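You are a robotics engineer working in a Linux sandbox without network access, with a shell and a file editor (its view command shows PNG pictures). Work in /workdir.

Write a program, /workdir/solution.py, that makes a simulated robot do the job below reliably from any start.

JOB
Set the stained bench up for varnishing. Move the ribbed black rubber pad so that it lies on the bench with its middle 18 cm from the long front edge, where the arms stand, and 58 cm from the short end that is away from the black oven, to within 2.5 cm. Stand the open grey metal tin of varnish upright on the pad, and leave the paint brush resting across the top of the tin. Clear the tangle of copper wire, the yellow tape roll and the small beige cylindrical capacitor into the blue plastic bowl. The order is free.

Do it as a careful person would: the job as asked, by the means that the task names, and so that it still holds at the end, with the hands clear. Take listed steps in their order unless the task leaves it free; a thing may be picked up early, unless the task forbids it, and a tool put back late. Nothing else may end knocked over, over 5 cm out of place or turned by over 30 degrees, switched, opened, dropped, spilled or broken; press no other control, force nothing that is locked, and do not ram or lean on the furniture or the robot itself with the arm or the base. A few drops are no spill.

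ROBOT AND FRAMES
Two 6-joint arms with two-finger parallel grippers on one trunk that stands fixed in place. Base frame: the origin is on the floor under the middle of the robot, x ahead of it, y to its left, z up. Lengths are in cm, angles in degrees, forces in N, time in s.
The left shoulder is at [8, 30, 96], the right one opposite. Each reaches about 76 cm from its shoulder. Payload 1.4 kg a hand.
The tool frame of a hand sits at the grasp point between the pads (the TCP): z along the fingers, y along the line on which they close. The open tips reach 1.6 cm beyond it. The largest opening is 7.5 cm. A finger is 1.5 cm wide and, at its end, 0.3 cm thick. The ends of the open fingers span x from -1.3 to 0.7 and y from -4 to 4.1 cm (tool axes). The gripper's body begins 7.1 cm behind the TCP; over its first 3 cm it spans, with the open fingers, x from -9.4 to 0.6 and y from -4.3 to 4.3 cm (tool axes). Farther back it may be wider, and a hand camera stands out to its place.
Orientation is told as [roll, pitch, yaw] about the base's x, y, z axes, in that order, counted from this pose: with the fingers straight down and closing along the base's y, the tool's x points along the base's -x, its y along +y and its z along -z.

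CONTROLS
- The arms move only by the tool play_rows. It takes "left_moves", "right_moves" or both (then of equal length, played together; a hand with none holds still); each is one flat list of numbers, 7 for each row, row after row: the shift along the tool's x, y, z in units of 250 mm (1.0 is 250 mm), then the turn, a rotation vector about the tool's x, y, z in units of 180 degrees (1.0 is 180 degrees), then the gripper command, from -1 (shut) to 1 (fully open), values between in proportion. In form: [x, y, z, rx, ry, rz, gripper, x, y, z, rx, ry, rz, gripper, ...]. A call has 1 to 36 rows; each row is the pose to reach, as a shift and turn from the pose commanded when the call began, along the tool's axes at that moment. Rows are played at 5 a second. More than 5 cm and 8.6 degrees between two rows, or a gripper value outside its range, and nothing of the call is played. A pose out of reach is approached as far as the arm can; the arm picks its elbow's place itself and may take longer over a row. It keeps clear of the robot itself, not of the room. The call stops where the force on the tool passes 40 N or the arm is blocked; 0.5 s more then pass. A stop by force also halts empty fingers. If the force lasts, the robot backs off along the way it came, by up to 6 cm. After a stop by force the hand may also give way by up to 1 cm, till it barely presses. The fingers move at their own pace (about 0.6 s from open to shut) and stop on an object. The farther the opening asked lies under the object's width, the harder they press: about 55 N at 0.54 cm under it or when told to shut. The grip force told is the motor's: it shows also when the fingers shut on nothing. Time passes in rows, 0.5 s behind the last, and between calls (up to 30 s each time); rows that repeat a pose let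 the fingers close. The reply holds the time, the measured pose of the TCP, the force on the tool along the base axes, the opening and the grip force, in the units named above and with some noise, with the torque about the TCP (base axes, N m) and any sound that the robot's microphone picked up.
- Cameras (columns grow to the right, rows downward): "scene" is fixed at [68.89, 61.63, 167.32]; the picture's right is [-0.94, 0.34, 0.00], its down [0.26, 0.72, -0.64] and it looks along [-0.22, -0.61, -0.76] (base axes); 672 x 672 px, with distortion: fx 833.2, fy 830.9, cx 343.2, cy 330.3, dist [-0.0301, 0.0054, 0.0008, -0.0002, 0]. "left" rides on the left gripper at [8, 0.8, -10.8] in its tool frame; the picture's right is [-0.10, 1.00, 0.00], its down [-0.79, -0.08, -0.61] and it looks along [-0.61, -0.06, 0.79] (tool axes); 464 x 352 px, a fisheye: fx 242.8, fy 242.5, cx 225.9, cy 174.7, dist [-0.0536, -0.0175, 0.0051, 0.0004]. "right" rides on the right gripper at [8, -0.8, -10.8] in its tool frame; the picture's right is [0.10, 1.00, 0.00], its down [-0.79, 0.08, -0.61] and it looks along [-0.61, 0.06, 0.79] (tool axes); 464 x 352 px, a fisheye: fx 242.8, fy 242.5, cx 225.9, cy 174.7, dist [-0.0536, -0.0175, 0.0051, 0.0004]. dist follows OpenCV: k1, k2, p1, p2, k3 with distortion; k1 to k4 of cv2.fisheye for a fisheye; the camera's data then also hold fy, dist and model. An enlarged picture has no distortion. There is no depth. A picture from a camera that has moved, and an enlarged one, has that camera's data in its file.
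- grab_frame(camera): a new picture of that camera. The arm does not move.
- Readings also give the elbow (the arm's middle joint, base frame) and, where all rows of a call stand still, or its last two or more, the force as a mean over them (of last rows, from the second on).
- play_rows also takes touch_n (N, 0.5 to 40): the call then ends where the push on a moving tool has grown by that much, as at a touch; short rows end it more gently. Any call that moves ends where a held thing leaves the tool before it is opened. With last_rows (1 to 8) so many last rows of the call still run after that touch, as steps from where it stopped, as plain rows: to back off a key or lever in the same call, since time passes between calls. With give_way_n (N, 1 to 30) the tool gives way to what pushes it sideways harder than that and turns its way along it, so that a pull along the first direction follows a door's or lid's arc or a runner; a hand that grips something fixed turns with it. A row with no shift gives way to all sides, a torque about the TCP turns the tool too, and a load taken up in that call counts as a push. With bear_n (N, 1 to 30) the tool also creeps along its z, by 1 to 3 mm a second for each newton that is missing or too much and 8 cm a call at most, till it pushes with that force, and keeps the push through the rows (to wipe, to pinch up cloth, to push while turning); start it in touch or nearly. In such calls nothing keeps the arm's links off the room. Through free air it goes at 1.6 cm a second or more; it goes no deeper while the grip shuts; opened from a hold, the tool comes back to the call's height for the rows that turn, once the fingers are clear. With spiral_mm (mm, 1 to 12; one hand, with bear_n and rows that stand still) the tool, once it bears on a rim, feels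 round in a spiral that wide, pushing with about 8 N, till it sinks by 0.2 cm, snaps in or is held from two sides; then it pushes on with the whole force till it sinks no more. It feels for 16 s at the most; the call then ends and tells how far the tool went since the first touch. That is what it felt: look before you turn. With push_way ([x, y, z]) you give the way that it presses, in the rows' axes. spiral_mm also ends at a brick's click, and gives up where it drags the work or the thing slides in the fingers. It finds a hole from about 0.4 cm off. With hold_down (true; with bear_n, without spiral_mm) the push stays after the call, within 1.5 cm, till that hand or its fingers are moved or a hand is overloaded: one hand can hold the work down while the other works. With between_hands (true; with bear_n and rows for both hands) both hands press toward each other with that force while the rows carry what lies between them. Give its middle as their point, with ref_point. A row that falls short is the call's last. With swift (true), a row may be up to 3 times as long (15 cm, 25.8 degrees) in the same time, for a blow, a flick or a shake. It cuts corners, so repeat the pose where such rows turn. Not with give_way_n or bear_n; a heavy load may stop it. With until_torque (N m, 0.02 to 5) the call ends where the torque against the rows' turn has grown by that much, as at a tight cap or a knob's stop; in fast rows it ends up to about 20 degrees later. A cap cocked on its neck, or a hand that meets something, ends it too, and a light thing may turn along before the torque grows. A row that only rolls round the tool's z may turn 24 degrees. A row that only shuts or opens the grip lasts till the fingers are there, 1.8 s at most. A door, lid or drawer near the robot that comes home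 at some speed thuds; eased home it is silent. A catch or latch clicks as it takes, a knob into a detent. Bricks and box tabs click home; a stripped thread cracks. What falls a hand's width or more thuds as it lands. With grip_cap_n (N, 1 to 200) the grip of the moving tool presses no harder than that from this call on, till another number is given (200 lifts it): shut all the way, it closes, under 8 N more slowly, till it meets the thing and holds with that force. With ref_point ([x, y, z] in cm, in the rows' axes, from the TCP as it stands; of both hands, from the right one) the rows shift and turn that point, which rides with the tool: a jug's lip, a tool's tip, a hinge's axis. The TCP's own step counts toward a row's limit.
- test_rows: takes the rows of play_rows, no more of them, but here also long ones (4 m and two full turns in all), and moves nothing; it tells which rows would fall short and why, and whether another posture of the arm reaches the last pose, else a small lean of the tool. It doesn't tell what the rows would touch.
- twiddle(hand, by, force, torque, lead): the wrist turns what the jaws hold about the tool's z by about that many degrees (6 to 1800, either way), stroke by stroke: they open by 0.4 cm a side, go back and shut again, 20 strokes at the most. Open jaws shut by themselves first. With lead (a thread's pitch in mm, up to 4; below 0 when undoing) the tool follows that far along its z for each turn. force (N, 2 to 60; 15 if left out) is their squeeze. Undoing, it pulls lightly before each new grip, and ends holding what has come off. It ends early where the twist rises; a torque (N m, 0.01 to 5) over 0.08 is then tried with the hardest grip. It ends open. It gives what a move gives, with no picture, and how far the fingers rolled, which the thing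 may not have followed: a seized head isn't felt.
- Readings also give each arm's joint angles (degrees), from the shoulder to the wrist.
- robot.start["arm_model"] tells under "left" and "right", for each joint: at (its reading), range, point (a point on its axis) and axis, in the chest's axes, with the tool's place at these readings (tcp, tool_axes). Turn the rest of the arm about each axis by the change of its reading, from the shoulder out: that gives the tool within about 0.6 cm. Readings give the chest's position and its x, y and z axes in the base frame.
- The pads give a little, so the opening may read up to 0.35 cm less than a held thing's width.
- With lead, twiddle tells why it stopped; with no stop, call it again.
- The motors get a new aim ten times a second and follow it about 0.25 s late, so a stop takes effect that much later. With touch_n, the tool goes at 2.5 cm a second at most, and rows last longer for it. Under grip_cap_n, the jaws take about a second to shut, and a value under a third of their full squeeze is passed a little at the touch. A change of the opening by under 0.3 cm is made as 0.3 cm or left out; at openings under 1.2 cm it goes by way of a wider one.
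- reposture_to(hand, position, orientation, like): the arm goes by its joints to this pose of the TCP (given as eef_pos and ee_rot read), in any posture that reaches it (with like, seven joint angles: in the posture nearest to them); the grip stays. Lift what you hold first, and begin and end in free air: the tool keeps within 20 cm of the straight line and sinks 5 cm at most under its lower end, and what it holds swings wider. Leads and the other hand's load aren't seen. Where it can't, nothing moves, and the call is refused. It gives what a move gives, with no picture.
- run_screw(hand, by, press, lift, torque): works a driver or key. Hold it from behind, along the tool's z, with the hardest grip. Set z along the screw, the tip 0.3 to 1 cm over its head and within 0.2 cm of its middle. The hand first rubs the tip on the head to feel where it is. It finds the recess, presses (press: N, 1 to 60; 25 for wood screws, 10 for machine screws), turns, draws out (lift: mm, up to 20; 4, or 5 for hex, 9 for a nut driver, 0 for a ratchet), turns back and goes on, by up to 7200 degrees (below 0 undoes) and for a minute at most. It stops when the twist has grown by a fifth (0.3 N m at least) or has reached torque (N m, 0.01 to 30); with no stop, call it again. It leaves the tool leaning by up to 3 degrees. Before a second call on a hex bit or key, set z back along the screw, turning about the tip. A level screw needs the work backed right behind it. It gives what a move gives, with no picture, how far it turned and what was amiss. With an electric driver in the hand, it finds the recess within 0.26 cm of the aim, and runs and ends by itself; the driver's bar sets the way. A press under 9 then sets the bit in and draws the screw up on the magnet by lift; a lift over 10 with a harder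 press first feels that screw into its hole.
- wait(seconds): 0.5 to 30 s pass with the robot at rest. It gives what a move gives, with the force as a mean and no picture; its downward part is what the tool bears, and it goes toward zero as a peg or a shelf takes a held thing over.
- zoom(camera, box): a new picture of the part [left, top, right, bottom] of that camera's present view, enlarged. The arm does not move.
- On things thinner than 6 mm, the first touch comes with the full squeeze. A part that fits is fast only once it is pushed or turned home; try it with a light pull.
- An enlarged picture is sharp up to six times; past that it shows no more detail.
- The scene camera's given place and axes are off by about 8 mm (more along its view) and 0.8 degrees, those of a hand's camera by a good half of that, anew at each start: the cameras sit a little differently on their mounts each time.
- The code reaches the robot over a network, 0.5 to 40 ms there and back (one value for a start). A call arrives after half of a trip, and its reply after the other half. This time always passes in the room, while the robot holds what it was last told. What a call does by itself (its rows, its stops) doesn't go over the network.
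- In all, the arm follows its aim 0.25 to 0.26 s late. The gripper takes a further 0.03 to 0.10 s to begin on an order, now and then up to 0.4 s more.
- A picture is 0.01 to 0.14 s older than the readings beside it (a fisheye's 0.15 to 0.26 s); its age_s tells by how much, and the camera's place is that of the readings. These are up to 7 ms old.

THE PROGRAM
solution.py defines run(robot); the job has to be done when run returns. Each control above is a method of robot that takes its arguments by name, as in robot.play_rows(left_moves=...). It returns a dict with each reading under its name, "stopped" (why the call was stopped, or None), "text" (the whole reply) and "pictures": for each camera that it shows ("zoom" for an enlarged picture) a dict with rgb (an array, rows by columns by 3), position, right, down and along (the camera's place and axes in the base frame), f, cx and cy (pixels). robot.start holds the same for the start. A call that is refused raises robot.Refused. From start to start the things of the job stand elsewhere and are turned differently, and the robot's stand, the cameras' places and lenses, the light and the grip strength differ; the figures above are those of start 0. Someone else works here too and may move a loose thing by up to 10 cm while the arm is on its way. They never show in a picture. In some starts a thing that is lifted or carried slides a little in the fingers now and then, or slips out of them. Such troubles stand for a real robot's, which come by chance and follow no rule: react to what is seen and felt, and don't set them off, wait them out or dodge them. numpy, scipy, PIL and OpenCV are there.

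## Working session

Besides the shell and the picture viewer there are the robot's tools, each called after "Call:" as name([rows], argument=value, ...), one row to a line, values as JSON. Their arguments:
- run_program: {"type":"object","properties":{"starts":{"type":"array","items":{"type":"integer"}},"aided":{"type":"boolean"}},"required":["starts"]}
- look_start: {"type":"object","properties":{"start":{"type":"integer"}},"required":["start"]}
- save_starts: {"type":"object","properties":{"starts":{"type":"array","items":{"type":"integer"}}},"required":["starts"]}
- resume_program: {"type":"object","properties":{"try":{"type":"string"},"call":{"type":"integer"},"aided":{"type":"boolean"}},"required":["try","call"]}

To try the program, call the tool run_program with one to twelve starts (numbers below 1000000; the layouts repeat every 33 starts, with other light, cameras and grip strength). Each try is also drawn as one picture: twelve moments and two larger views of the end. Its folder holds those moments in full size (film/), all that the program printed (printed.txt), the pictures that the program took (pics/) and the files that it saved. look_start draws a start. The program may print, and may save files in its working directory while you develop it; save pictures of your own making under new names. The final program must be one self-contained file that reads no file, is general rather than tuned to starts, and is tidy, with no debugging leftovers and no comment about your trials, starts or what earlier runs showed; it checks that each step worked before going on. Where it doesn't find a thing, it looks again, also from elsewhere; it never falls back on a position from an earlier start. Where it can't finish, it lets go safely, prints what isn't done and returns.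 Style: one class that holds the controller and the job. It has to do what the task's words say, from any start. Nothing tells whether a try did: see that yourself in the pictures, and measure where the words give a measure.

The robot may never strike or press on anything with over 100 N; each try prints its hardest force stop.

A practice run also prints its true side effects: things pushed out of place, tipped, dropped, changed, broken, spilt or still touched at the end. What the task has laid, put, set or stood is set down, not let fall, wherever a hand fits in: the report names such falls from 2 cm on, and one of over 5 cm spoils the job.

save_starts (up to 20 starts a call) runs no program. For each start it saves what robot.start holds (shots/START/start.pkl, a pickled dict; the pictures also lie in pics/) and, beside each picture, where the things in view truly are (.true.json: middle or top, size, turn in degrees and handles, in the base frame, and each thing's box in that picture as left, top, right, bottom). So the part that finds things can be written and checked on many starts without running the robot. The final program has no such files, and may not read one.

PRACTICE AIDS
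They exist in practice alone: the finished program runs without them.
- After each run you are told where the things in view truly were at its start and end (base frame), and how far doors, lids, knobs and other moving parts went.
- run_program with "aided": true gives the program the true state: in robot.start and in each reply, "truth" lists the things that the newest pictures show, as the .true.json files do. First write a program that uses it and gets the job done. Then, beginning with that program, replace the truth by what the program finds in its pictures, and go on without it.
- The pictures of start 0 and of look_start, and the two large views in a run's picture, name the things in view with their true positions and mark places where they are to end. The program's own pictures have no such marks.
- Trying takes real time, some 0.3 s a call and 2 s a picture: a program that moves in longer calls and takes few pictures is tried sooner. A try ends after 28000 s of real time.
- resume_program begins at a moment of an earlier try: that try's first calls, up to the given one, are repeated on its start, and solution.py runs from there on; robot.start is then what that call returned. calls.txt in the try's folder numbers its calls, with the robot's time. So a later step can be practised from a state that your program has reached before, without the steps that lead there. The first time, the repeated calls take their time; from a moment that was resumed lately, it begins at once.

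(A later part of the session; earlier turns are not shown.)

```bash
cd /workdir && wc -l src/*.py && grep -n "def " src/b_job.py src/c_work.py
```

```text
   663 src/a_head.py
   590 src/b_job.py
   569 src/c_work.py
  1822 total
src/b_job.py:11:    def __init__(self, robot):
src/b_job.py:38:    def reading(self, side):
src/b_job.py:43:    def hand(self, side):
src/b_job.py:47:    def width(self, side):
src/b_job.py:50:    def joints(self, side, poses):
src/b_job.py:54:    def play(self, side, commands, openings, **options):
src/b_job.py:70:    def follow(self, side, path, pace):
src/b_job.py:91:    def settle(self, side, target, tolerance, rounds=8):
src/b_job.py:103:    def move(self, side, target, tolerance=None, pace=1.0, rounds=8):
src/b_job.py:108:    def set_fingers(self, side, opening, rows=1):
src/b_job.py:110:        def play():
src/b_job.py:117:    def clearance(self, side, poses, opening, load=None, close=(), without=()):
src/b_job.py:129:        def leeway(name):
src/b_job.py:142:    def from_furniture(self, points):
src/b_job.py:147:    def from_oven(self, points):
src/b_job.py:151:    def routes(self, side, goal, level):
src/b_job.py:175:    def best_route(self, side, goal):
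src/b_job.py:197:    def travel(self, side, goal):
src/b_job.py:216:    def park(self, side):
src/b_job.py:234:    def on_top(self, points, margin=0.0):
src/b_job.py:239:    def patch(self, depths, lengths):
src/b_job.py:243:    def bench_points(self, spacing, margin=0.0):
src/b_job.py:246:    def prepare(self, view):
src/b_job.py:268:    def oven_range(self, view):
src/b_job.py:279:    def among(self, view, *but):
src/b_job.py:292:    def scene_look(self, points=None, tiles=1):
src/b_job.py:309:    def hand_look(self, side):
src/b_job.py:319:    def make_map(self, view):
src/b_job.py:327:    def matches(self, view, reach):
src/b_job.py:340:    def register(self, view, side):
src/b_job.py:347:        def misses(step):
src/b_job.py:369:    def register_by_things(self, view, side):
src/b_job.py:379:    def vantages(self, side, points, distance, steep):
src/b_job.py:400:    def look_at(self, side, points, distance=34, steep=0.75):
src/b_job.py:410:    def fit_bench(self, views):
src/b_job.py:444:    def goal(self):
src/b_job.py:447:    def fit_mount(self, view):
src/b_job.py:455:    def adjust(self, views):
src/b_job.py:461:        def poses(x):
src/b_job.py:467:        def misses(x):
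src/b_job.py:477:    def survey(self):
src/b_job.py:489:        def look(by_oven, depths, lengths):
src/b_job.py:515:    def resting(self, name, poses):
src/b_job.py:527:    def fit(self, name, shape, pose, views, scatter):
src/b_job.py:534:    def search(self, name, views, centre=None, radius=None):
src/b_job.py:563:    def doubted(self, name, pose):
src/b_job.py:566:    def credit(self, name, margin, shape, pose):
src/b_job.py:570:    def find_all(self, views):
src/c_work.py:2:    def track(self, name, views):
src/c_work.py:24:    def find_again(self, name, views):
src/c_work.py:31:    def unchanged(self, views, name, place):
src/c_work.py:46:    def fit_held(self, view):
src/c_work.py:63:    def strain(self, side, poses, back, steep):
src/c_work.py:70:    def effort(self, side, poses, costs, opening, back, steep, **more):
src/c_work.py:81:    def grip_costs(self, name, side, without=()):
src/c_work.py:92:    def best_place(self, side, name, shape, inside, width, site, without=()):
src/c_work.py:112:    def plan(self, name, site, without=()):
src/c_work.py:137:    def detour(self, side, poses):
src/c_work.py:141:    def shunned(self, name, side, poses):
src/c_work.py:146:    def carrier(self, name):
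src/c_work.py:151:    def load_on(self, name):
src/c_work.py:158:    def level_site(self, name, on, middle):
src/c_work.py:162:        def places(choices, shape, inside):
src/c_work.py:168:    def free_site(self, name, start, away_from, towards):
src/c_work.py:174:        def places(choices, shape, inside):
src/c_work.py:182:    def bowl_site(self):
src/c_work.py:185:        def places(choices, shape, inside):
src/c_work.py:204:    def site_for(self, name):
src/c_work.py:214:    def back_away(self, side, distance, steeps=(1, 0.3), tolerance=None, pace=1.2):
src/c_work.py:222:    def take(self, name, side, index):
src/c_work.py:227:        def target(back):
src/c_work.py:258:    def check_hold(self, view=None):
src/c_work.py:267:    def put(self, site):
src/c_work.py:306:    def let_go(self, on):
src/c_work.py:321:    def best_stroke(self, name, without=()):
src/c_work.py:356:    def draw_nearer(self, name):
src/c_work.py:389:    def clear_for_stroke(self, name):
src/c_work.py:398:    def carry_out(self, name, site, plan):
src/c_work.py:402:    def shift_to(self, name, sites):
src/c_work.py:411:    def set_aside(self, name, *points):
src/c_work.py:417:    def make_way(self, name):
src/c_work.py:444:    def undone(self):
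src/c_work.py:456:    def due(self):
src/c_work.py:463:    def advance(self):
src/c_work.py:487:    def look_in_bowl(self):
src/c_work.py:496:    def inspect(self):
src/c_work.py:519:    def free_hands(self):
src/c_work.py:539:    def attempt(self, step):
src/c_work.py:548:    def work(self):
src/c_work.py:568:def run(robot):
```

```bash
cd /workdir && cat src/b_job.py
```

```text
# ------------------------------------------------------------------------------------------------------------ the job

class BenchJob:
    """The controller of both arms, what is known of the bench and the things on it, and the job.

    A step that does not work raises RuntimeError; the job then looks again and goes on from what it sees.
    """

    def __init__(self, robot):
        self.robot, self.state = robot, robot.start
        self.rng = np.random.default_rng(0)
        cameras = {name: make_view(picture) for name, picture in robot.start["pictures"].items()}
        self.cameras, self.scene_pose = cameras, cameras["scene"]["pose"]
        self.mount = {side: inverse(self.reading(side)) @ cameras[side]["pose"] for side in SIDES}
        self.command = {side: self.reading(side) for side in SIDES}
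        self.opening = {side: OPEN for side in SIDES}
        self.error = {side: np.zeros(6) for side in SIDES}  # nudges the read pose to the true one
        self.trim = {side: np.zeros(6) for side in SIDES}  # added to the command against sag and friction
        self.haste = 1.0  # the share of the usual pace; each blocked move lowers it
        self.located = set()  # the hands that have been located on the map
        self.parked = set()
        # The bench's axes start at the front corner of its free end, x to the back. "way" is the sign of y towards
        # the oven, which begins after "length". Until the bench has been seen, they mark the space ahead of the robot.
        self.bench, self.way, self.length, self.measured = shift(40, 30, TOP), -1, 45, False
        self.map = None
        self.things = {}  # name: (shape, pose)
        self.held = self.gripped = None  # (side, name, shape, pose in tool axes), now and when the fingers shut
        self.cleared = {}  # the scrap that lies in the bowl, with the place of its top there
        self.confirmed = set()  # the scrap that has been seen there
        self.current, self.setbacks = None, dict.fromkeys(THINGS, 0)  # the thing in work; how often each has failed
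        self.failed = []  # (name, side, tool pose) of the grips that came to nothing
        self.refuted = []  # (name, place) where a close look did not show the thing

    # ---------------------------------------------------------------------------------------------------------- moving

    def reading(self, side):
        T = shift(self.state[f"{side}_eef_pos"])
        T[:3, :3] = Rotation.from_euler("xyz", self.state[f"{side}_ee_rot"], degrees=True).as_matrix() * [-1, 1, -1]
        return T

    def hand(self, side):
        """The true pose of a tool."""
        return nudge(self.reading(side), self.error[side])

    def width(self, side):
        return self.state[f"{side}_gripper_width"]

    def joints(self, side, poses):
        """Joint angles and spare reach for true tool poses."""
        return solve(side, nudge(poses, -self.error[side]))

    def play(self, side, commands, openings, **options):
        """Plays commanded poses and openings as rows."""
        start = self.command[side]
        steps = between(np.eye(4), inverse(start) @ commands) / np.repeat([25, np.pi], 3)
        rows = np.c_[steps, np.clip(2 * np.asarray(openings) / OPEN - 1, -1, 1)]
        self.state = self.robot.play_rows(**{f"{side}_moves": rows.ravel().tolist()}, **options)
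        self.command[side], self.opening[side] = commands[-1], openings[-1]
        short = [self.state[key] for key in self.state if "out of reach" in key]
        if self.state["stopped"] or short:
            self.command[side], self.trim[side] = self.reading(side), np.zeros(6)
            if "left the tool" in str(self.state["stopped"]):
                self.held = None
            if "blocked" in str(self.state["stopped"]):
                self.haste *= 0.75
            raise RuntimeError(f"the {side} arm stopped: {self.state['stopped'] or short[0]}")

    def follow(self, side, path, pace):
        """Moves a tool through true poses at up to pace cm a row, starting and ending gently."""
        self.parked.discard(side)
        trimmed = nudge(path, np.linspace(self.trim[side], 0, 5)[:, None] - self.error[side])
        most = np.vstack([solve(side, trimmed[:-1])[1] > 0.1, np.ones(len(path))]).argmax(0)  # of the trim within reach
        path = np.concatenate([self.command[side][None], trimmed[most, np.arange(len(path))]])
        steps = between(path[:-1], path[1:])
        q = solve(side, path)[0][:, :3] / DEG
        joint_pace = np.interp(np.minimum(q[:-1, 2], q[1:, 2]), [45, 80], [2.3, 9])  # a stretched arm swings easily
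        rows = np.max([norm(steps[:, :3]) / pace, norm(steps[:, 3:]) / (min(3.5 * pace, 7.5) * DEG),
                       np.abs(np.diff(q, axis=0)).max(1) / joint_pace], axis=0) / self.haste + 1e-6
        marks_at = np.r_[0, np.cumsum(rows)]
        for part in np.array_split(np.linspace(0, marks_at[-1], int(marks_at[-1]) + 2)[1:], 1 + marks_at[-1] // 30):
            before = 2 * part[0] - part[1] if len(part) > 1 else 0
            if len(part) > 2:
                part = np.r_[before + np.array([0.15, 0.5]) * (part[0] - before), part[:-1],
                             part[-1] - np.array([0.5, 0.15, 0]) * (part[0] - before)]
            i = np.clip(np.searchsorted(marks_at, part) - 1, 0, len(rows) - 1)
            commands = nudge(path[i], steps[i] * ((part - marks_at[i]) / rows[i])[:, None])
            self.play(side, commands, np.full(len(part), self.opening[side]))

    def settle(self, side, target, tolerance, rounds=8):
        """Trims the command until the soft arm has come to the target."""
        for _ in range(rounds):
            miss = between(self.hand(side), target)
            if norm(miss[:3]) < tolerance and norm(miss[3:]) < 1.5 * DEG + 0.05 * tolerance:
                return
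            trim = np.clip(self.trim[side] + 0.9 * miss, -TRIM_LIMIT, TRIM_LIMIT)
            if self.joints(side, nudge(target, trim))[1] < 0.15:
                return
            self.trim[side] = trim
            self.follow(side, target[None], 1.5)

    def move(self, side, target, tolerance=None, pace=1.0, rounds=8):
        self.follow(side, target[None], pace)
        if tolerance:
            self.settle(side, target, tolerance, rounds)

    def set_fingers(self, side, opening, rows=1):
        """Opens or shuts the fingers in so many equal steps."""
        def play():
            openings = np.r_[np.linspace(self.width(side), opening, rows + 1)[1:], opening]
            self.play(side, np.tile(self.command[side], (len(openings), 1, 1)), openings)

        if not self.attempt(play):
            play()

    def clearance(self, side, poses, opening, load=None, close=(), without=()):
        """How far arm, hand and load (points in tool axes) stay from everything at each tool pose.

        Fingers and load are meant to touch what "close" names. The things named by "without" count as gone.
        """
        if len(poses) > 400:
            return np.concatenate([self.clearance(side, part, opening, load, close, without) for part in batches(poses, 300)])
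        parts = (*hand_parts(opening), np.zeros((0, 3)) if load is None else load)
        sizes = [len(part) for part in parts]
        points = np.float32(apply(poses, np.vstack(parts)))
        links = np.float32(LINK_POINTS @ forward(side, self.joints(side, poses)[0])[1])

        def leeway(name):
            fingers, load = (0, 0) if name not in close else (0, 0.8) if name == "bowl" else (2, 2.5)
            return np.repeat(np.float32([fingers, fingers, -0.3, 0 if name == "bench" else -0.7, load]), sizes)

        room = np.min([(points[..., 2] - TOP + leeway("bench")).min(1), self.from_furniture(points).min(1) - 1,
                       (links[..., 2] - TOP).min(1) - LINK_RADIUS, self.from_furniture(links).min(1) - LINK_RADIUS - 1], 0)
        for name, (shape, pose) in self.things.items():
            if name not in without:
                near = norm(poses[:, :3, 3] - pose[:3, 3]) < 23 + SHAPES[shape]["size"]
                room[near] = np.minimum(room[near], (distance_to(shape, pose, points[near]) + leeway(name)).min(1))
                room = np.minimum(room, distance_to(shape, pose, links).min(1) - LINK_RADIUS)
        return room

    def from_furniture(self, points):
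        """The distance of points from the oven and from the wall behind the bench."""
        local = self.from_oven(points)
        return np.min([box_distance(local, *OVEN), box_distance(local, *OVEN_HANDLE), BENCH_DEPTH - local[..., 0]], 0)

    def from_oven(self, points):
        """Points as their depth behind the front edge, their way past the oven's side and their height."""
        return apply(inverse(self.bench), points) * [1, self.way, 1] - [0, self.length, 0]

    def routes(self, side, goal, level):
        """Candidate paths of a tool to a goal; with level, only those that keep its load the same way up."""
        start, t = self.hand(side), np.linspace(0, 1, 33)
        centre = shift(self.held[3][:3, 3] if self.held else np.zeros(3))
        a, b = start @ centre, goal @ centre
        step = between(a, b)
        sideways = unit(np.cross(step[:3], UP))
        found = []
        for height, bow, ramp in grid([0, 3.5, 5.5, 8, 11, 16], [0, 5, -5, 11, -11, 18, -18], [4, 13]):
            path = nudge(a, t[:, None] * step)
            path[:, :3, 3] += np.sin(np.pi * t)[:, None] * bow * sideways
            path = np.concatenate([np.tile(a, (4, 1, 1)), path, np.tile(b, (4, 1, 1))])
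            rise = np.minimum(np.minimum(np.arange(41) / ramp, np.arange(41)[::-1] / 4), 1)
            path[:, 2, 3] += rise * np.maximum(TOP + height - path[:, 2, 3], 0)
            found.append(path @ inverse(centre))
        if not level:
            t = np.linspace(0, 1, 41)[:, None]
            q0, q1 = self.joints(side, np.array([start, goal]))[0]
            for fold, wait in grid([0, 0.15, 0.3, 0.5, 0.75, 1], [0, 0.15, 0.3]):
                q = q0 + np.clip((t - wait) / (1 - 2 * wait), 0, 1) * (q1 - q0)
                q[:, 1:4] += fold * np.clip(np.minimum(t, 1 - t) / 0.3, 0, 1) * (FOLDED - q[:, 1:4])
                found.append(nudge(forward(side, q)[0], self.error[side]))
        return np.array(found)

    def best_route(self, side, goal):
        """The shortest of the routes that keep well clear of everything, or None."""
        level = self.held is not None and self.held[1] not in SCRAP
        paths = self.routes(side, goal, level)
        spare = self.joints(side, paths)[1]
        paths = paths[spare.min(1) >= min(0.5, spare[0, 0] - 0.05, spare[0, -1] - 0.05)]
        if not len(paths):
            return None
        load = apply(self.held[3], skin(self.held[2])) if self.held else None
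        room = self.clearance(side, paths.reshape(-1, 4, 4), self.width(side), load).reshape(len(paths), -1)
        steps = between(paths[:, :-1], paths[:, 1:])
        lengths = norm(steps[..., :3]) + 10 * norm(steps[..., 3:])
        crowding = 12 * np.exp(-(room[:, 1:] + room[:, :-1]) / 2 / (0.8 if self.held else 1.6))
        cost = np.sum(lengths * (1 + crowding), 1)
        if self.held:
            load = (paths @ self.held[3])[:, 1:, :3, 3]
            cost += np.sum(lengths * (load[..., 2] - TOP), 1) * (0.4 if level else 0.03)
            if "tin" in self.things and not level:
                cost += 5 * np.sum(lengths * (norm((load - self.things["tin"][1][:3, 3])[..., :2]) < 8), 1)
        cost[room.min(1) < min(0.8, room[0, 0] - 0.2, room[0, -1] - 0.2)] = np.inf
        return paths[np.argmin(cost)] if np.isfinite(cost.min()) else None

    def travel(self, side, goal):
        """Takes a tool to a goal by a clear route, with the other arm out of the way."""
        for other in set(SIDES) - {side}:
            self.park(other)
        route = self.best_route(side, goal)
        if route is None:
            raise RuntimeError(f"no clear route for the {side} arm")
        if not self.held:
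            self.trim[side] = np.r_[0.3 * UP, np.zeros(3)]
            self.follow(side, route[1:], 4.5)
            return
        self.trim[side] = np.r_[max(self.trim[side][2], 0.3) * UP, self.trim[side][3:]]
        length = np.cumsum(norm(np.diff(route[:, :3, 3], axis=0)))
        for leg in np.split(route[1:], np.unique(np.searchsorted(length, np.arange(6, length[-1] - 4, 9)) + 1)):
            if len(leg):
                self.follow(side, leg, PACE.get(self.held[1], 3.0))
                sag = between(self.hand(side), leg[-1]) * [0, 0, 0.8, 0.6, 0.6, 0.6]
                self.trim[side] = np.clip(self.trim[side] + sag, -TRIM_LIMIT, TRIM_LIMIT)

    def park(self, side):
        """Folds an arm away to its side, out of the scene camera's view of the bench."""
        if side in self.parked:
            return
        goal = nudge(forward(side, np.r_[SIDES[side] * 90 * DEG, FOLDED, 0, 0])[0], self.error[side])
        route = self.best_route(side, goal) if self.map else None
        if route is None:
            start = self.hand(side)
            raised = shift(0, 0, max(0, TOP + 12 - start[2, 3])) @ start
            q0, q1 = np.clip(self.joints(side, np.array([raised, goal]))[0], JOINT_LOW + 3 * DEG, JOINT_HIGH - 3 * DEG)
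            q = np.linspace([q0, np.r_[q0[0], q1[1:4], q0[4:]]], [np.r_[q0[0], q1[1:4], q0[4:]], q1], 15, axis=1)
            route = nudge(forward(side, q.reshape(-1, 6))[0], self.error[side])
        self.trim[side] = np.zeros(6)
        self.follow(side, route, 4.5)
        self.parked.add(side)

    # --------------------------------------------------------------------------------------------------------- looking

    def on_top(self, points, margin=0.0):
        """Which points lie over the free part of the bench top, at least margin inside it."""
        depth, length = np.moveaxis(apply(inverse(self.bench), points)[..., :2] * [1, self.way], -1, 0)
        return np.minimum(np.minimum(depth, BENCH_DEPTH - depth), np.minimum(length, self.length - length)) > margin

    def patch(self, depths, lengths):
        """The points of the bench top at these distances from its front edge and from its free end."""
        return apply(self.bench, grid(depths, lengths, [0]) * [1, self.way, 1])

    def bench_points(self, spacing, margin=0.0):
        return self.patch(np.arange(-margin, BENCH_DEPTH, spacing), np.arange(-margin, self.length + margin, spacing))

    def prepare(self, view):
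        """Marks where the robot is in a view's way, and tells its colours relative to the bench's wood."""
        own = view.get("side")
        view["free"] = np.full(view["colours"].shape[:2], np.inf, np.float32)
        for side in [own] if own else SIDES:
            parts = [apply(self.hand(side), part) for part in hand_parts(self.width(side))[:3 if own else 4]]
            places = forward(side, self.joints(side, self.hand(side))[0])[1]
            parts += [] if own else [np.vstack(places[i:i + 2, None] + r * unit(CUBE)) for i, r in enumerate((5, 5, 8))]
            for part in parts:
< truncated lines 255-342 >
...f.located
        tool, step = self.hand(side), np.zeros(6)
        slack = np.repeat([0.5, 1.2 * DEG] if known else [1.5, 5 * DEG], 3)
        trial = self.among(view)

        def misses(step):
            return project(dict(view, pose=nudge(tool, step) @ self.mount[side]), points) - pixels

        for reach in (24, 8, 4) if known else (45, 10, 4):
            trial["pose"] = nudge(tool, step) @ self.mount[side]
            points, pixels = self.matches(trial, reach)
            if len(points) < 10:
                return
            if reach > 10:
                errors = misses(step)
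                agree = np.array([norm(errors - e) < 4 + 0.15 * reach for e in errors])
                points, pixels = (array[agree[agree.sum(1).argmax()]] for array in (points, pixels))
            step = least_squares(lambda x: np.r_[misses(x).ravel() / 0.7, x / slack], step, x_scale=slack,
                                 loss="cauchy", f_scale=4 if reach > 10 else 1.2).x
        good = norm(misses(step)) < 1.2
        view["fit"] = good.sum(), len(good)
        if good.sum() >= max(12, 0.4 * len(good)):
            self.error[side] = between(self.reading(side), nudge(tool, step))
            self.located.add(side)
            view["pose"] = self.hand(side) @ self.mount[side]
            view["links"] = unit(apply(inverse(self.map["pose"]), points[good])), pixels[good]

    def register_by_things(self, view, side):
        """Where a view shows too little of the bench top: corrects the hand's place by the plainest large thing."""
        fits = [(0.1, np.zeros(6))]
        for name, (shape, pose) in self.things.items():
            if name not in SCRAP and norm((pose - self.hand(side))[:3, 3]) < 25:
                found, rating = refine(shape, pose, [self.among(view, name)], [0.6] * 3 + [0] * 3, self.rng, 0.005)
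                fits.append((rating - SHAPES[shape]["sure"], between(found, pose)))
        self.error[side] = self.error[side] + max(fits, key=lambda fit: fit[0])[1]
        view["pose"] = self.hand(side) @ self.mount[side]

    def vantages(self, side, points, distance, steep):
        """Tool poses from which the hand's camera sees the points well, the best first: from about that distance, and
        looking down on them with the sine steep or more."""
        aim = points.mean(0) - arm_base(side)
        middle = np.r_[np.arctan2(aim[1], aim[0]), np.array([20, 75, 60, 0, 0]) * DEG]
        q = middle + self.rng.uniform(-1, 1, (30000, 6)) * np.array([45, 35, 45, 25, 45, 110]) * DEG
        poses = nudge(forward(side, q)[0], self.error[side])
        cameras = poses @ self.mount[side]
        keep = (self.joints(side, poses)[1] > 1.5) & (poses[:, 2, 3] > TOP + 12)
        keep &= self.on_top(cameras[:, :3, 3], 7 if self.located else 14)
        q, poses, cameras = q[keep], poses[keep], cameras[keep]
        local = apply(inverse(cameras), points)
        across, down = np.moveaxis(local[..., :2] / norm(local)[..., None], -1, 0)
        inside = np.minimum(0.72 - np.hypot(across, down), np.minimum(down + 0.58, 0.12 * np.abs(across) - down))
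        sine = (cameras[:, None, 2, 3] - points[:, 2]) / norm(local)
        sharp = np.minimum(distance / norm(local), 1) * np.minimum(sine / steep, 1) ** (1 + 3 * (steep > 0.9))
        worth = np.mean(np.clip(inside / 0.08 + 0.3, 0, 1) * sharp * (local[..., 2] > 0), 1)
        worth -= 0.02 * norm(q - self.joints(side, self.hand(side))[0])
        best = poses[np.argsort(-worth)[:300]]
        return best[self.clearance(side, best, OPEN) > 4] if len(best) else best

    def look_at(self, side, points, distance=34, steep=0.75):
        """Takes a hand to where it sees the points, and looks; None if it has no such place."""
        for pose in self.vantages(side, points, distance, steep)[:8]:
            if self.best_route(side, pose) is not None:
                self.travel(side, pose)
                return self.hand_look(side)
        return None

    # ------------------------------------------------------------------------------------------------------- the bench

    def fit_bench(self, views):
        """Finds the front edge, the oven and the free end in the views. Tells whether the free end was seen."""
        wood, seen, dark, border, normals, behind = (np.concatenate(c) for c in zip(*map(top_outline, views)))
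        facing = np.sum(border * normals, 1) < 0
        front = straight_edge(border[facing], normals[facing], np.pi, 60 * DEG)
        if len(front) < 40:
            raise RuntimeError("the bench's front edge is not in view")
        inward = line_normal(front)
        inner = straight_edge(border[facing & behind], normals[facing & behind], np.arctan2(*-inward[::-1]), 5 * DEG)
        sharp = len(inner) > 100
        front, inward = (inner, line_normal(inner)) if sharp else (front, inward)
        axes = np.array([inward, [-inward[1], inward[0]]])
        edge = np.array([np.median(front @ inward), 0])
        wood, seen = wood @ axes.T - edge, seen @ axes.T - edge
        strips = [wood[np.abs(wood[:, 0] - depth) < 1, 1] for depth in range(24, 56, 2)]
        ends = np.array([(strip.min(), strip.max()) for strip in strips if len(strip)]).reshape(-1, 2)
        if not len(ends):
            raise RuntimeError("the bench's top is not in view")
        ends = np.percentile(ends[:, 0], 25), np.percentile(ends[:, 1], 75)
        beyond = [dark[(np.abs(seen - [40, middle]) < [16, 7]).all(1)] for middle in (ends[0] - 9, ends[1] + 9)]
        right, left = ((zone.sum() + 20) / (len(zone) + 60) for zone in beyond)  # out of sight counts as a third black
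        self.way = -1 if right >= left else 1
        oven, free_end = ends[::-self.way]
        outward, depth = -self.way * axes[1], border @ inward - edge[0]
        way = np.arctan2(outward[1], outward[0])
        usable = behind & (depth > 2) & (depth < 58) & (border @ outward > -self.way * free_end - 4)
        end = straight_edge(border[usable], normals[usable], way, 1.5 * DEG)
        if len(end) > 60:
            free_end = np.median(end[end @ inward <= np.percentile(end @ inward, 60)] @ axes[1])
        self.measured = len(end) > 60 and 0.7 < abs(oven - free_end) / FREE_LENGTH < 1.1
        self.bench = shift(*(np.array([edge[0], free_end]) @ axes), TOP) @ spin(2, np.arctan2(inward[1], inward[0]))
        self.length = FREE_LENGTH if self.measured else abs(oven - free_end)
        return sharp and self.measured

    def goal(self):
        return self.patch([GOAL_DEPTH], [GOAL_ALONG])[0]

    def fit_mount(self, view):
        """Sets the camera's place on the hand by where its picture shows the open fingertips."""
        side = view["side"]
        bare = dict(view, free=np.full_like(view["free"], np.inf))
        pose, rating = refine("fingers", view["pose"] @ inverse(self.mount[side]), [bare],
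                              [0.3] * 3 + [0.4 * DEG] * 3, self.rng, 0.01)
        return rating, inverse(pose) @ view["pose"]

    def adjust(self, views):
        """Corrects the places of the scene camera and of the hand views together, so that all of them agree."""
        views = [view for view in views if "links" in view]
        slack = np.repeat([[1.0, 0.7 * DEG]] + [[0.7, 3 * DEG]] * 2 + [[0.4, 0.8 * DEG]] * len(views), 3, axis=1)
        given = self.cameras["scene"]["pose"]

        def poses(x):
            steps = x.reshape(-1, 6) * slack
            errors = [steps[1 + list(SIDES).index(view["side"])] + step for view, step in zip(views, steps[3:])]
            return nudge(given, steps[0]), errors, [nudge(view["reading"], error) @ self.mount[view["side"]]
                                                    for view, error in zip(views, errors)]

        def misses(x):
            scene, _, cameras = poses(x)
            return np.concatenate([x] + [(project(dict(view, pose=camera), on_bench(scene, view["links"][0]))
                                          - view["links"][1]).ravel() for view, camera in zip(views, cameras)])

        self.scene_pose, errors, cameras = poses(least_squares(misses, np.zeros(slack.size)).x)
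        self.map["pose"] = self.scene_pose
        for view, error, camera in zip(views, errors, cameras):
            view["pose"], self.error[view["side"]] = camera, error

    def survey(self):
        """Measures the bench and the cameras, and finds the things."""
        for side in SIDES:
            self.park(side)
        scene = self.scene_look()
        self.fit_bench([scene])
        self.fit_bench([self.prepare(scene)])
        scene = self.scene_look(self.bench_points(4), 3)
        self.find_all([scene])
        self.make_map(scene)
        views, measured = [], 0

        def look(by_oven, depths, lengths):
            view = self.look_at("left" if by_oven == (self.way > 0) else "right", self.patch(depths, lengths))
            views.extend([view] if view and "links" in view else [])
            return self.fit_bench([scene] + views)

        look(False, [0, 10, 20, 30, 40], np.arange(-60, -15, 10) + self.length)
        for attempt in range(5):
            measured += look(False, [0, 10, 20, 30], [-5, 5, 15, 25, 35])
            if measured > 1:
                break
        look(False, [0, 10, 20, 30, 40], [35, 45, 55, 65, 75])
        look(True, [0, 10, 20, 30], [45, 55, 65, 75, 85])
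        look(True, [0, 10, 20, 30], [55, 65, 75, 85])
        for side in SIDES:
            fits = [self.fit_mount(view) for view in views if view["side"] == side]
            steps = [between(self.mount[side], mount) for rating, mount in fits if rating > SHAPES["fingers"]["sure"]]
            self.mount[side] = nudge(self.mount[side], np.median(steps, axis=0) if steps else np.zeros(6))
        self.adjust(views)
        scene["pose"] = self.scene_pose
        if not self.fit_bench([scene] + views):
            raise RuntimeError("the bench's edges could not be measured")
        self.find_all([scene] + views)
        self.make_map(scene)

    # ------------------------------------------------------------------------------------------------------ the things

    def resting(self, name, poses):
        """The poses, each raised to the height of what would carry the thing there."""
        poses = poses.copy()
        poses[:, 2, 3] = TOP
        middles = (poses @ balance(name))[:, :3, 3]
        for carrier, reach, height in (("pad", -0.5, PAD_HEIGHT), ("tin", 0, TIN_HEIGHT)):
            if carrier in self.things and name not in ("bowl", "pad", carrier) and (carrier == "pad" or name == "brush"):
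                shape, pose = self.things[carrier]
                level = middles + (pose[2, 3] + 0.7 - TOP) * UP
                poses[distance_to(shape, pose, level) < reach, 2, 3] = pose[2, 3] + height
        return poses

    def fit(self, name, shape, pose, views, scatter):
        """The best resting pose of a shape near the given one, and how far its score lies above a sure one."""
        turn = scatter / SHAPES[shape]["size"] * bool(SHAPES[shape]["turns"])
        needed = 0.25 if name == "pad" and self.load_on(name) else 0.6
        pose, rating = refine(shape, pose, views, [scatter, scatter, 0, 0, 0, turn], self.rng, needed=needed)
        return pose, rating - SHAPES[shape]["sure"]

    def search(self, name, views, centre=None, radius=None):
        """Looks for a thing all over the bench, or round a centre. Gives (margin, shape, pose) of the best fit."""
        found = [(-1, None, None)]
        for shape in THINGS[name]:
            step, turns, size = (SHAPES[shape][key] for key in ("step", "turns", "size"))
            points = self.bench_points(step, 10)
            keep = np.min([norm(points - arm_base(side)) for side in SIDES], axis=0) < 88
            keep &= (self.from_furniture(points) > 0.3 * size) & (self.from_oven(points)[:, 0] > -3)
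            keep &= centre is None or norm((points - centre)[:, :2]) < radius
            for other, (other_shape, pose) in self.things.items():
                if other != name and other != "pad" and (name, other) not in (("pad", "tin"), ("brush", "tin")):
                    keep &= distance_to(other_shape, pose, points + 0.7 * UP) > 0
            angles = np.linspace(0, turns * DEG, 1 + int(turns * DEG * size / step / 1.5), endpoint=False)
            poses = np.zeros((0, 4, 4))
            ratings = np.zeros(0)
            for part in batches(points[keep], 20000 // len(angles)):
                more = self.resting(name, (shift(part)[:, None] @ spin(2, angles)).reshape(-1, 4, 4))
                ratings = np.r_[ratings, score(shape, more, views, 0.7 * step, 7)]
                best = np.argsort(-ratings)[:3000]
                poses, ratings = np.concatenate([poses, more])[best], ratings[best]
            poses = poses[np.argsort(-score(shape, poses, views, 0.7 * step))[:300]]
            for _ in range(4):
                if len(poses):
                    pose, margin = self.fit(name, shape, poses[0], views, 0.7 * step)
                    found.append((margin, shape, pose))
                    poses = poses[norm((poses - poses[0])[:, :3, :2].reshape(-1, 6)) * size
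                                  + norm((poses - poses[0])[:, :3, 3]) > 3]
        return max(found, key=lambda candidate: self.credit(name, *candidate))

    def doubted(self, name, pose):
        return any(other == name and norm(place - pose[:3, 3]) < 2.5 for other, place in self.refuted)

    def credit(self, name, margin, shape, pose):
        """A fit's margin; next to nothing of it counts where a close look has not borne the fit out."""
        return 0.02 * margin if margin > 0 and self.doubted(name, pose) else margin

    def find_all(self, views):
        """Finds each thing that is not in the bowl: plainly at its known place, or else anywhere on the bench."""
        for name in THINGS:
            if name not in self.cleared:
                among = [self.among(view, name) for view in views]
                best = -1, None, None
                if name in self.things:
                    shape, pose = self.things[name]
                    found, margin = self.fit(name, shape, self.resting(name, pose[None])[0], among, 0.8)
                    hidden = margin < 0.05 and self.load_on(name)
                    best = (0.1, shape, pose) if hidden else (margin, shape, found)
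                if self.credit(name, *best) < PLAIN:
                    rival = self.search(name, among)
                    far = best[0] > 0 and rival[0] > 0 and norm((rival[2] - best[2])[:3, 3]) > 12
                    lead = 0 if best[0] > 0 and self.doubted(name, best[2]) else 0.1 if far else 0.02
                    best = rival if self.credit(name, *rival) > self.credit(name, *best) + lead else best
                self.things.pop(name, None)
                if best[0] > 0:
                    self.things[name] = best[1:]
        for name, (shape, pose) in self.things.items():
            self.things[name] = shape, self.resting(name, pose[None])[0]
```

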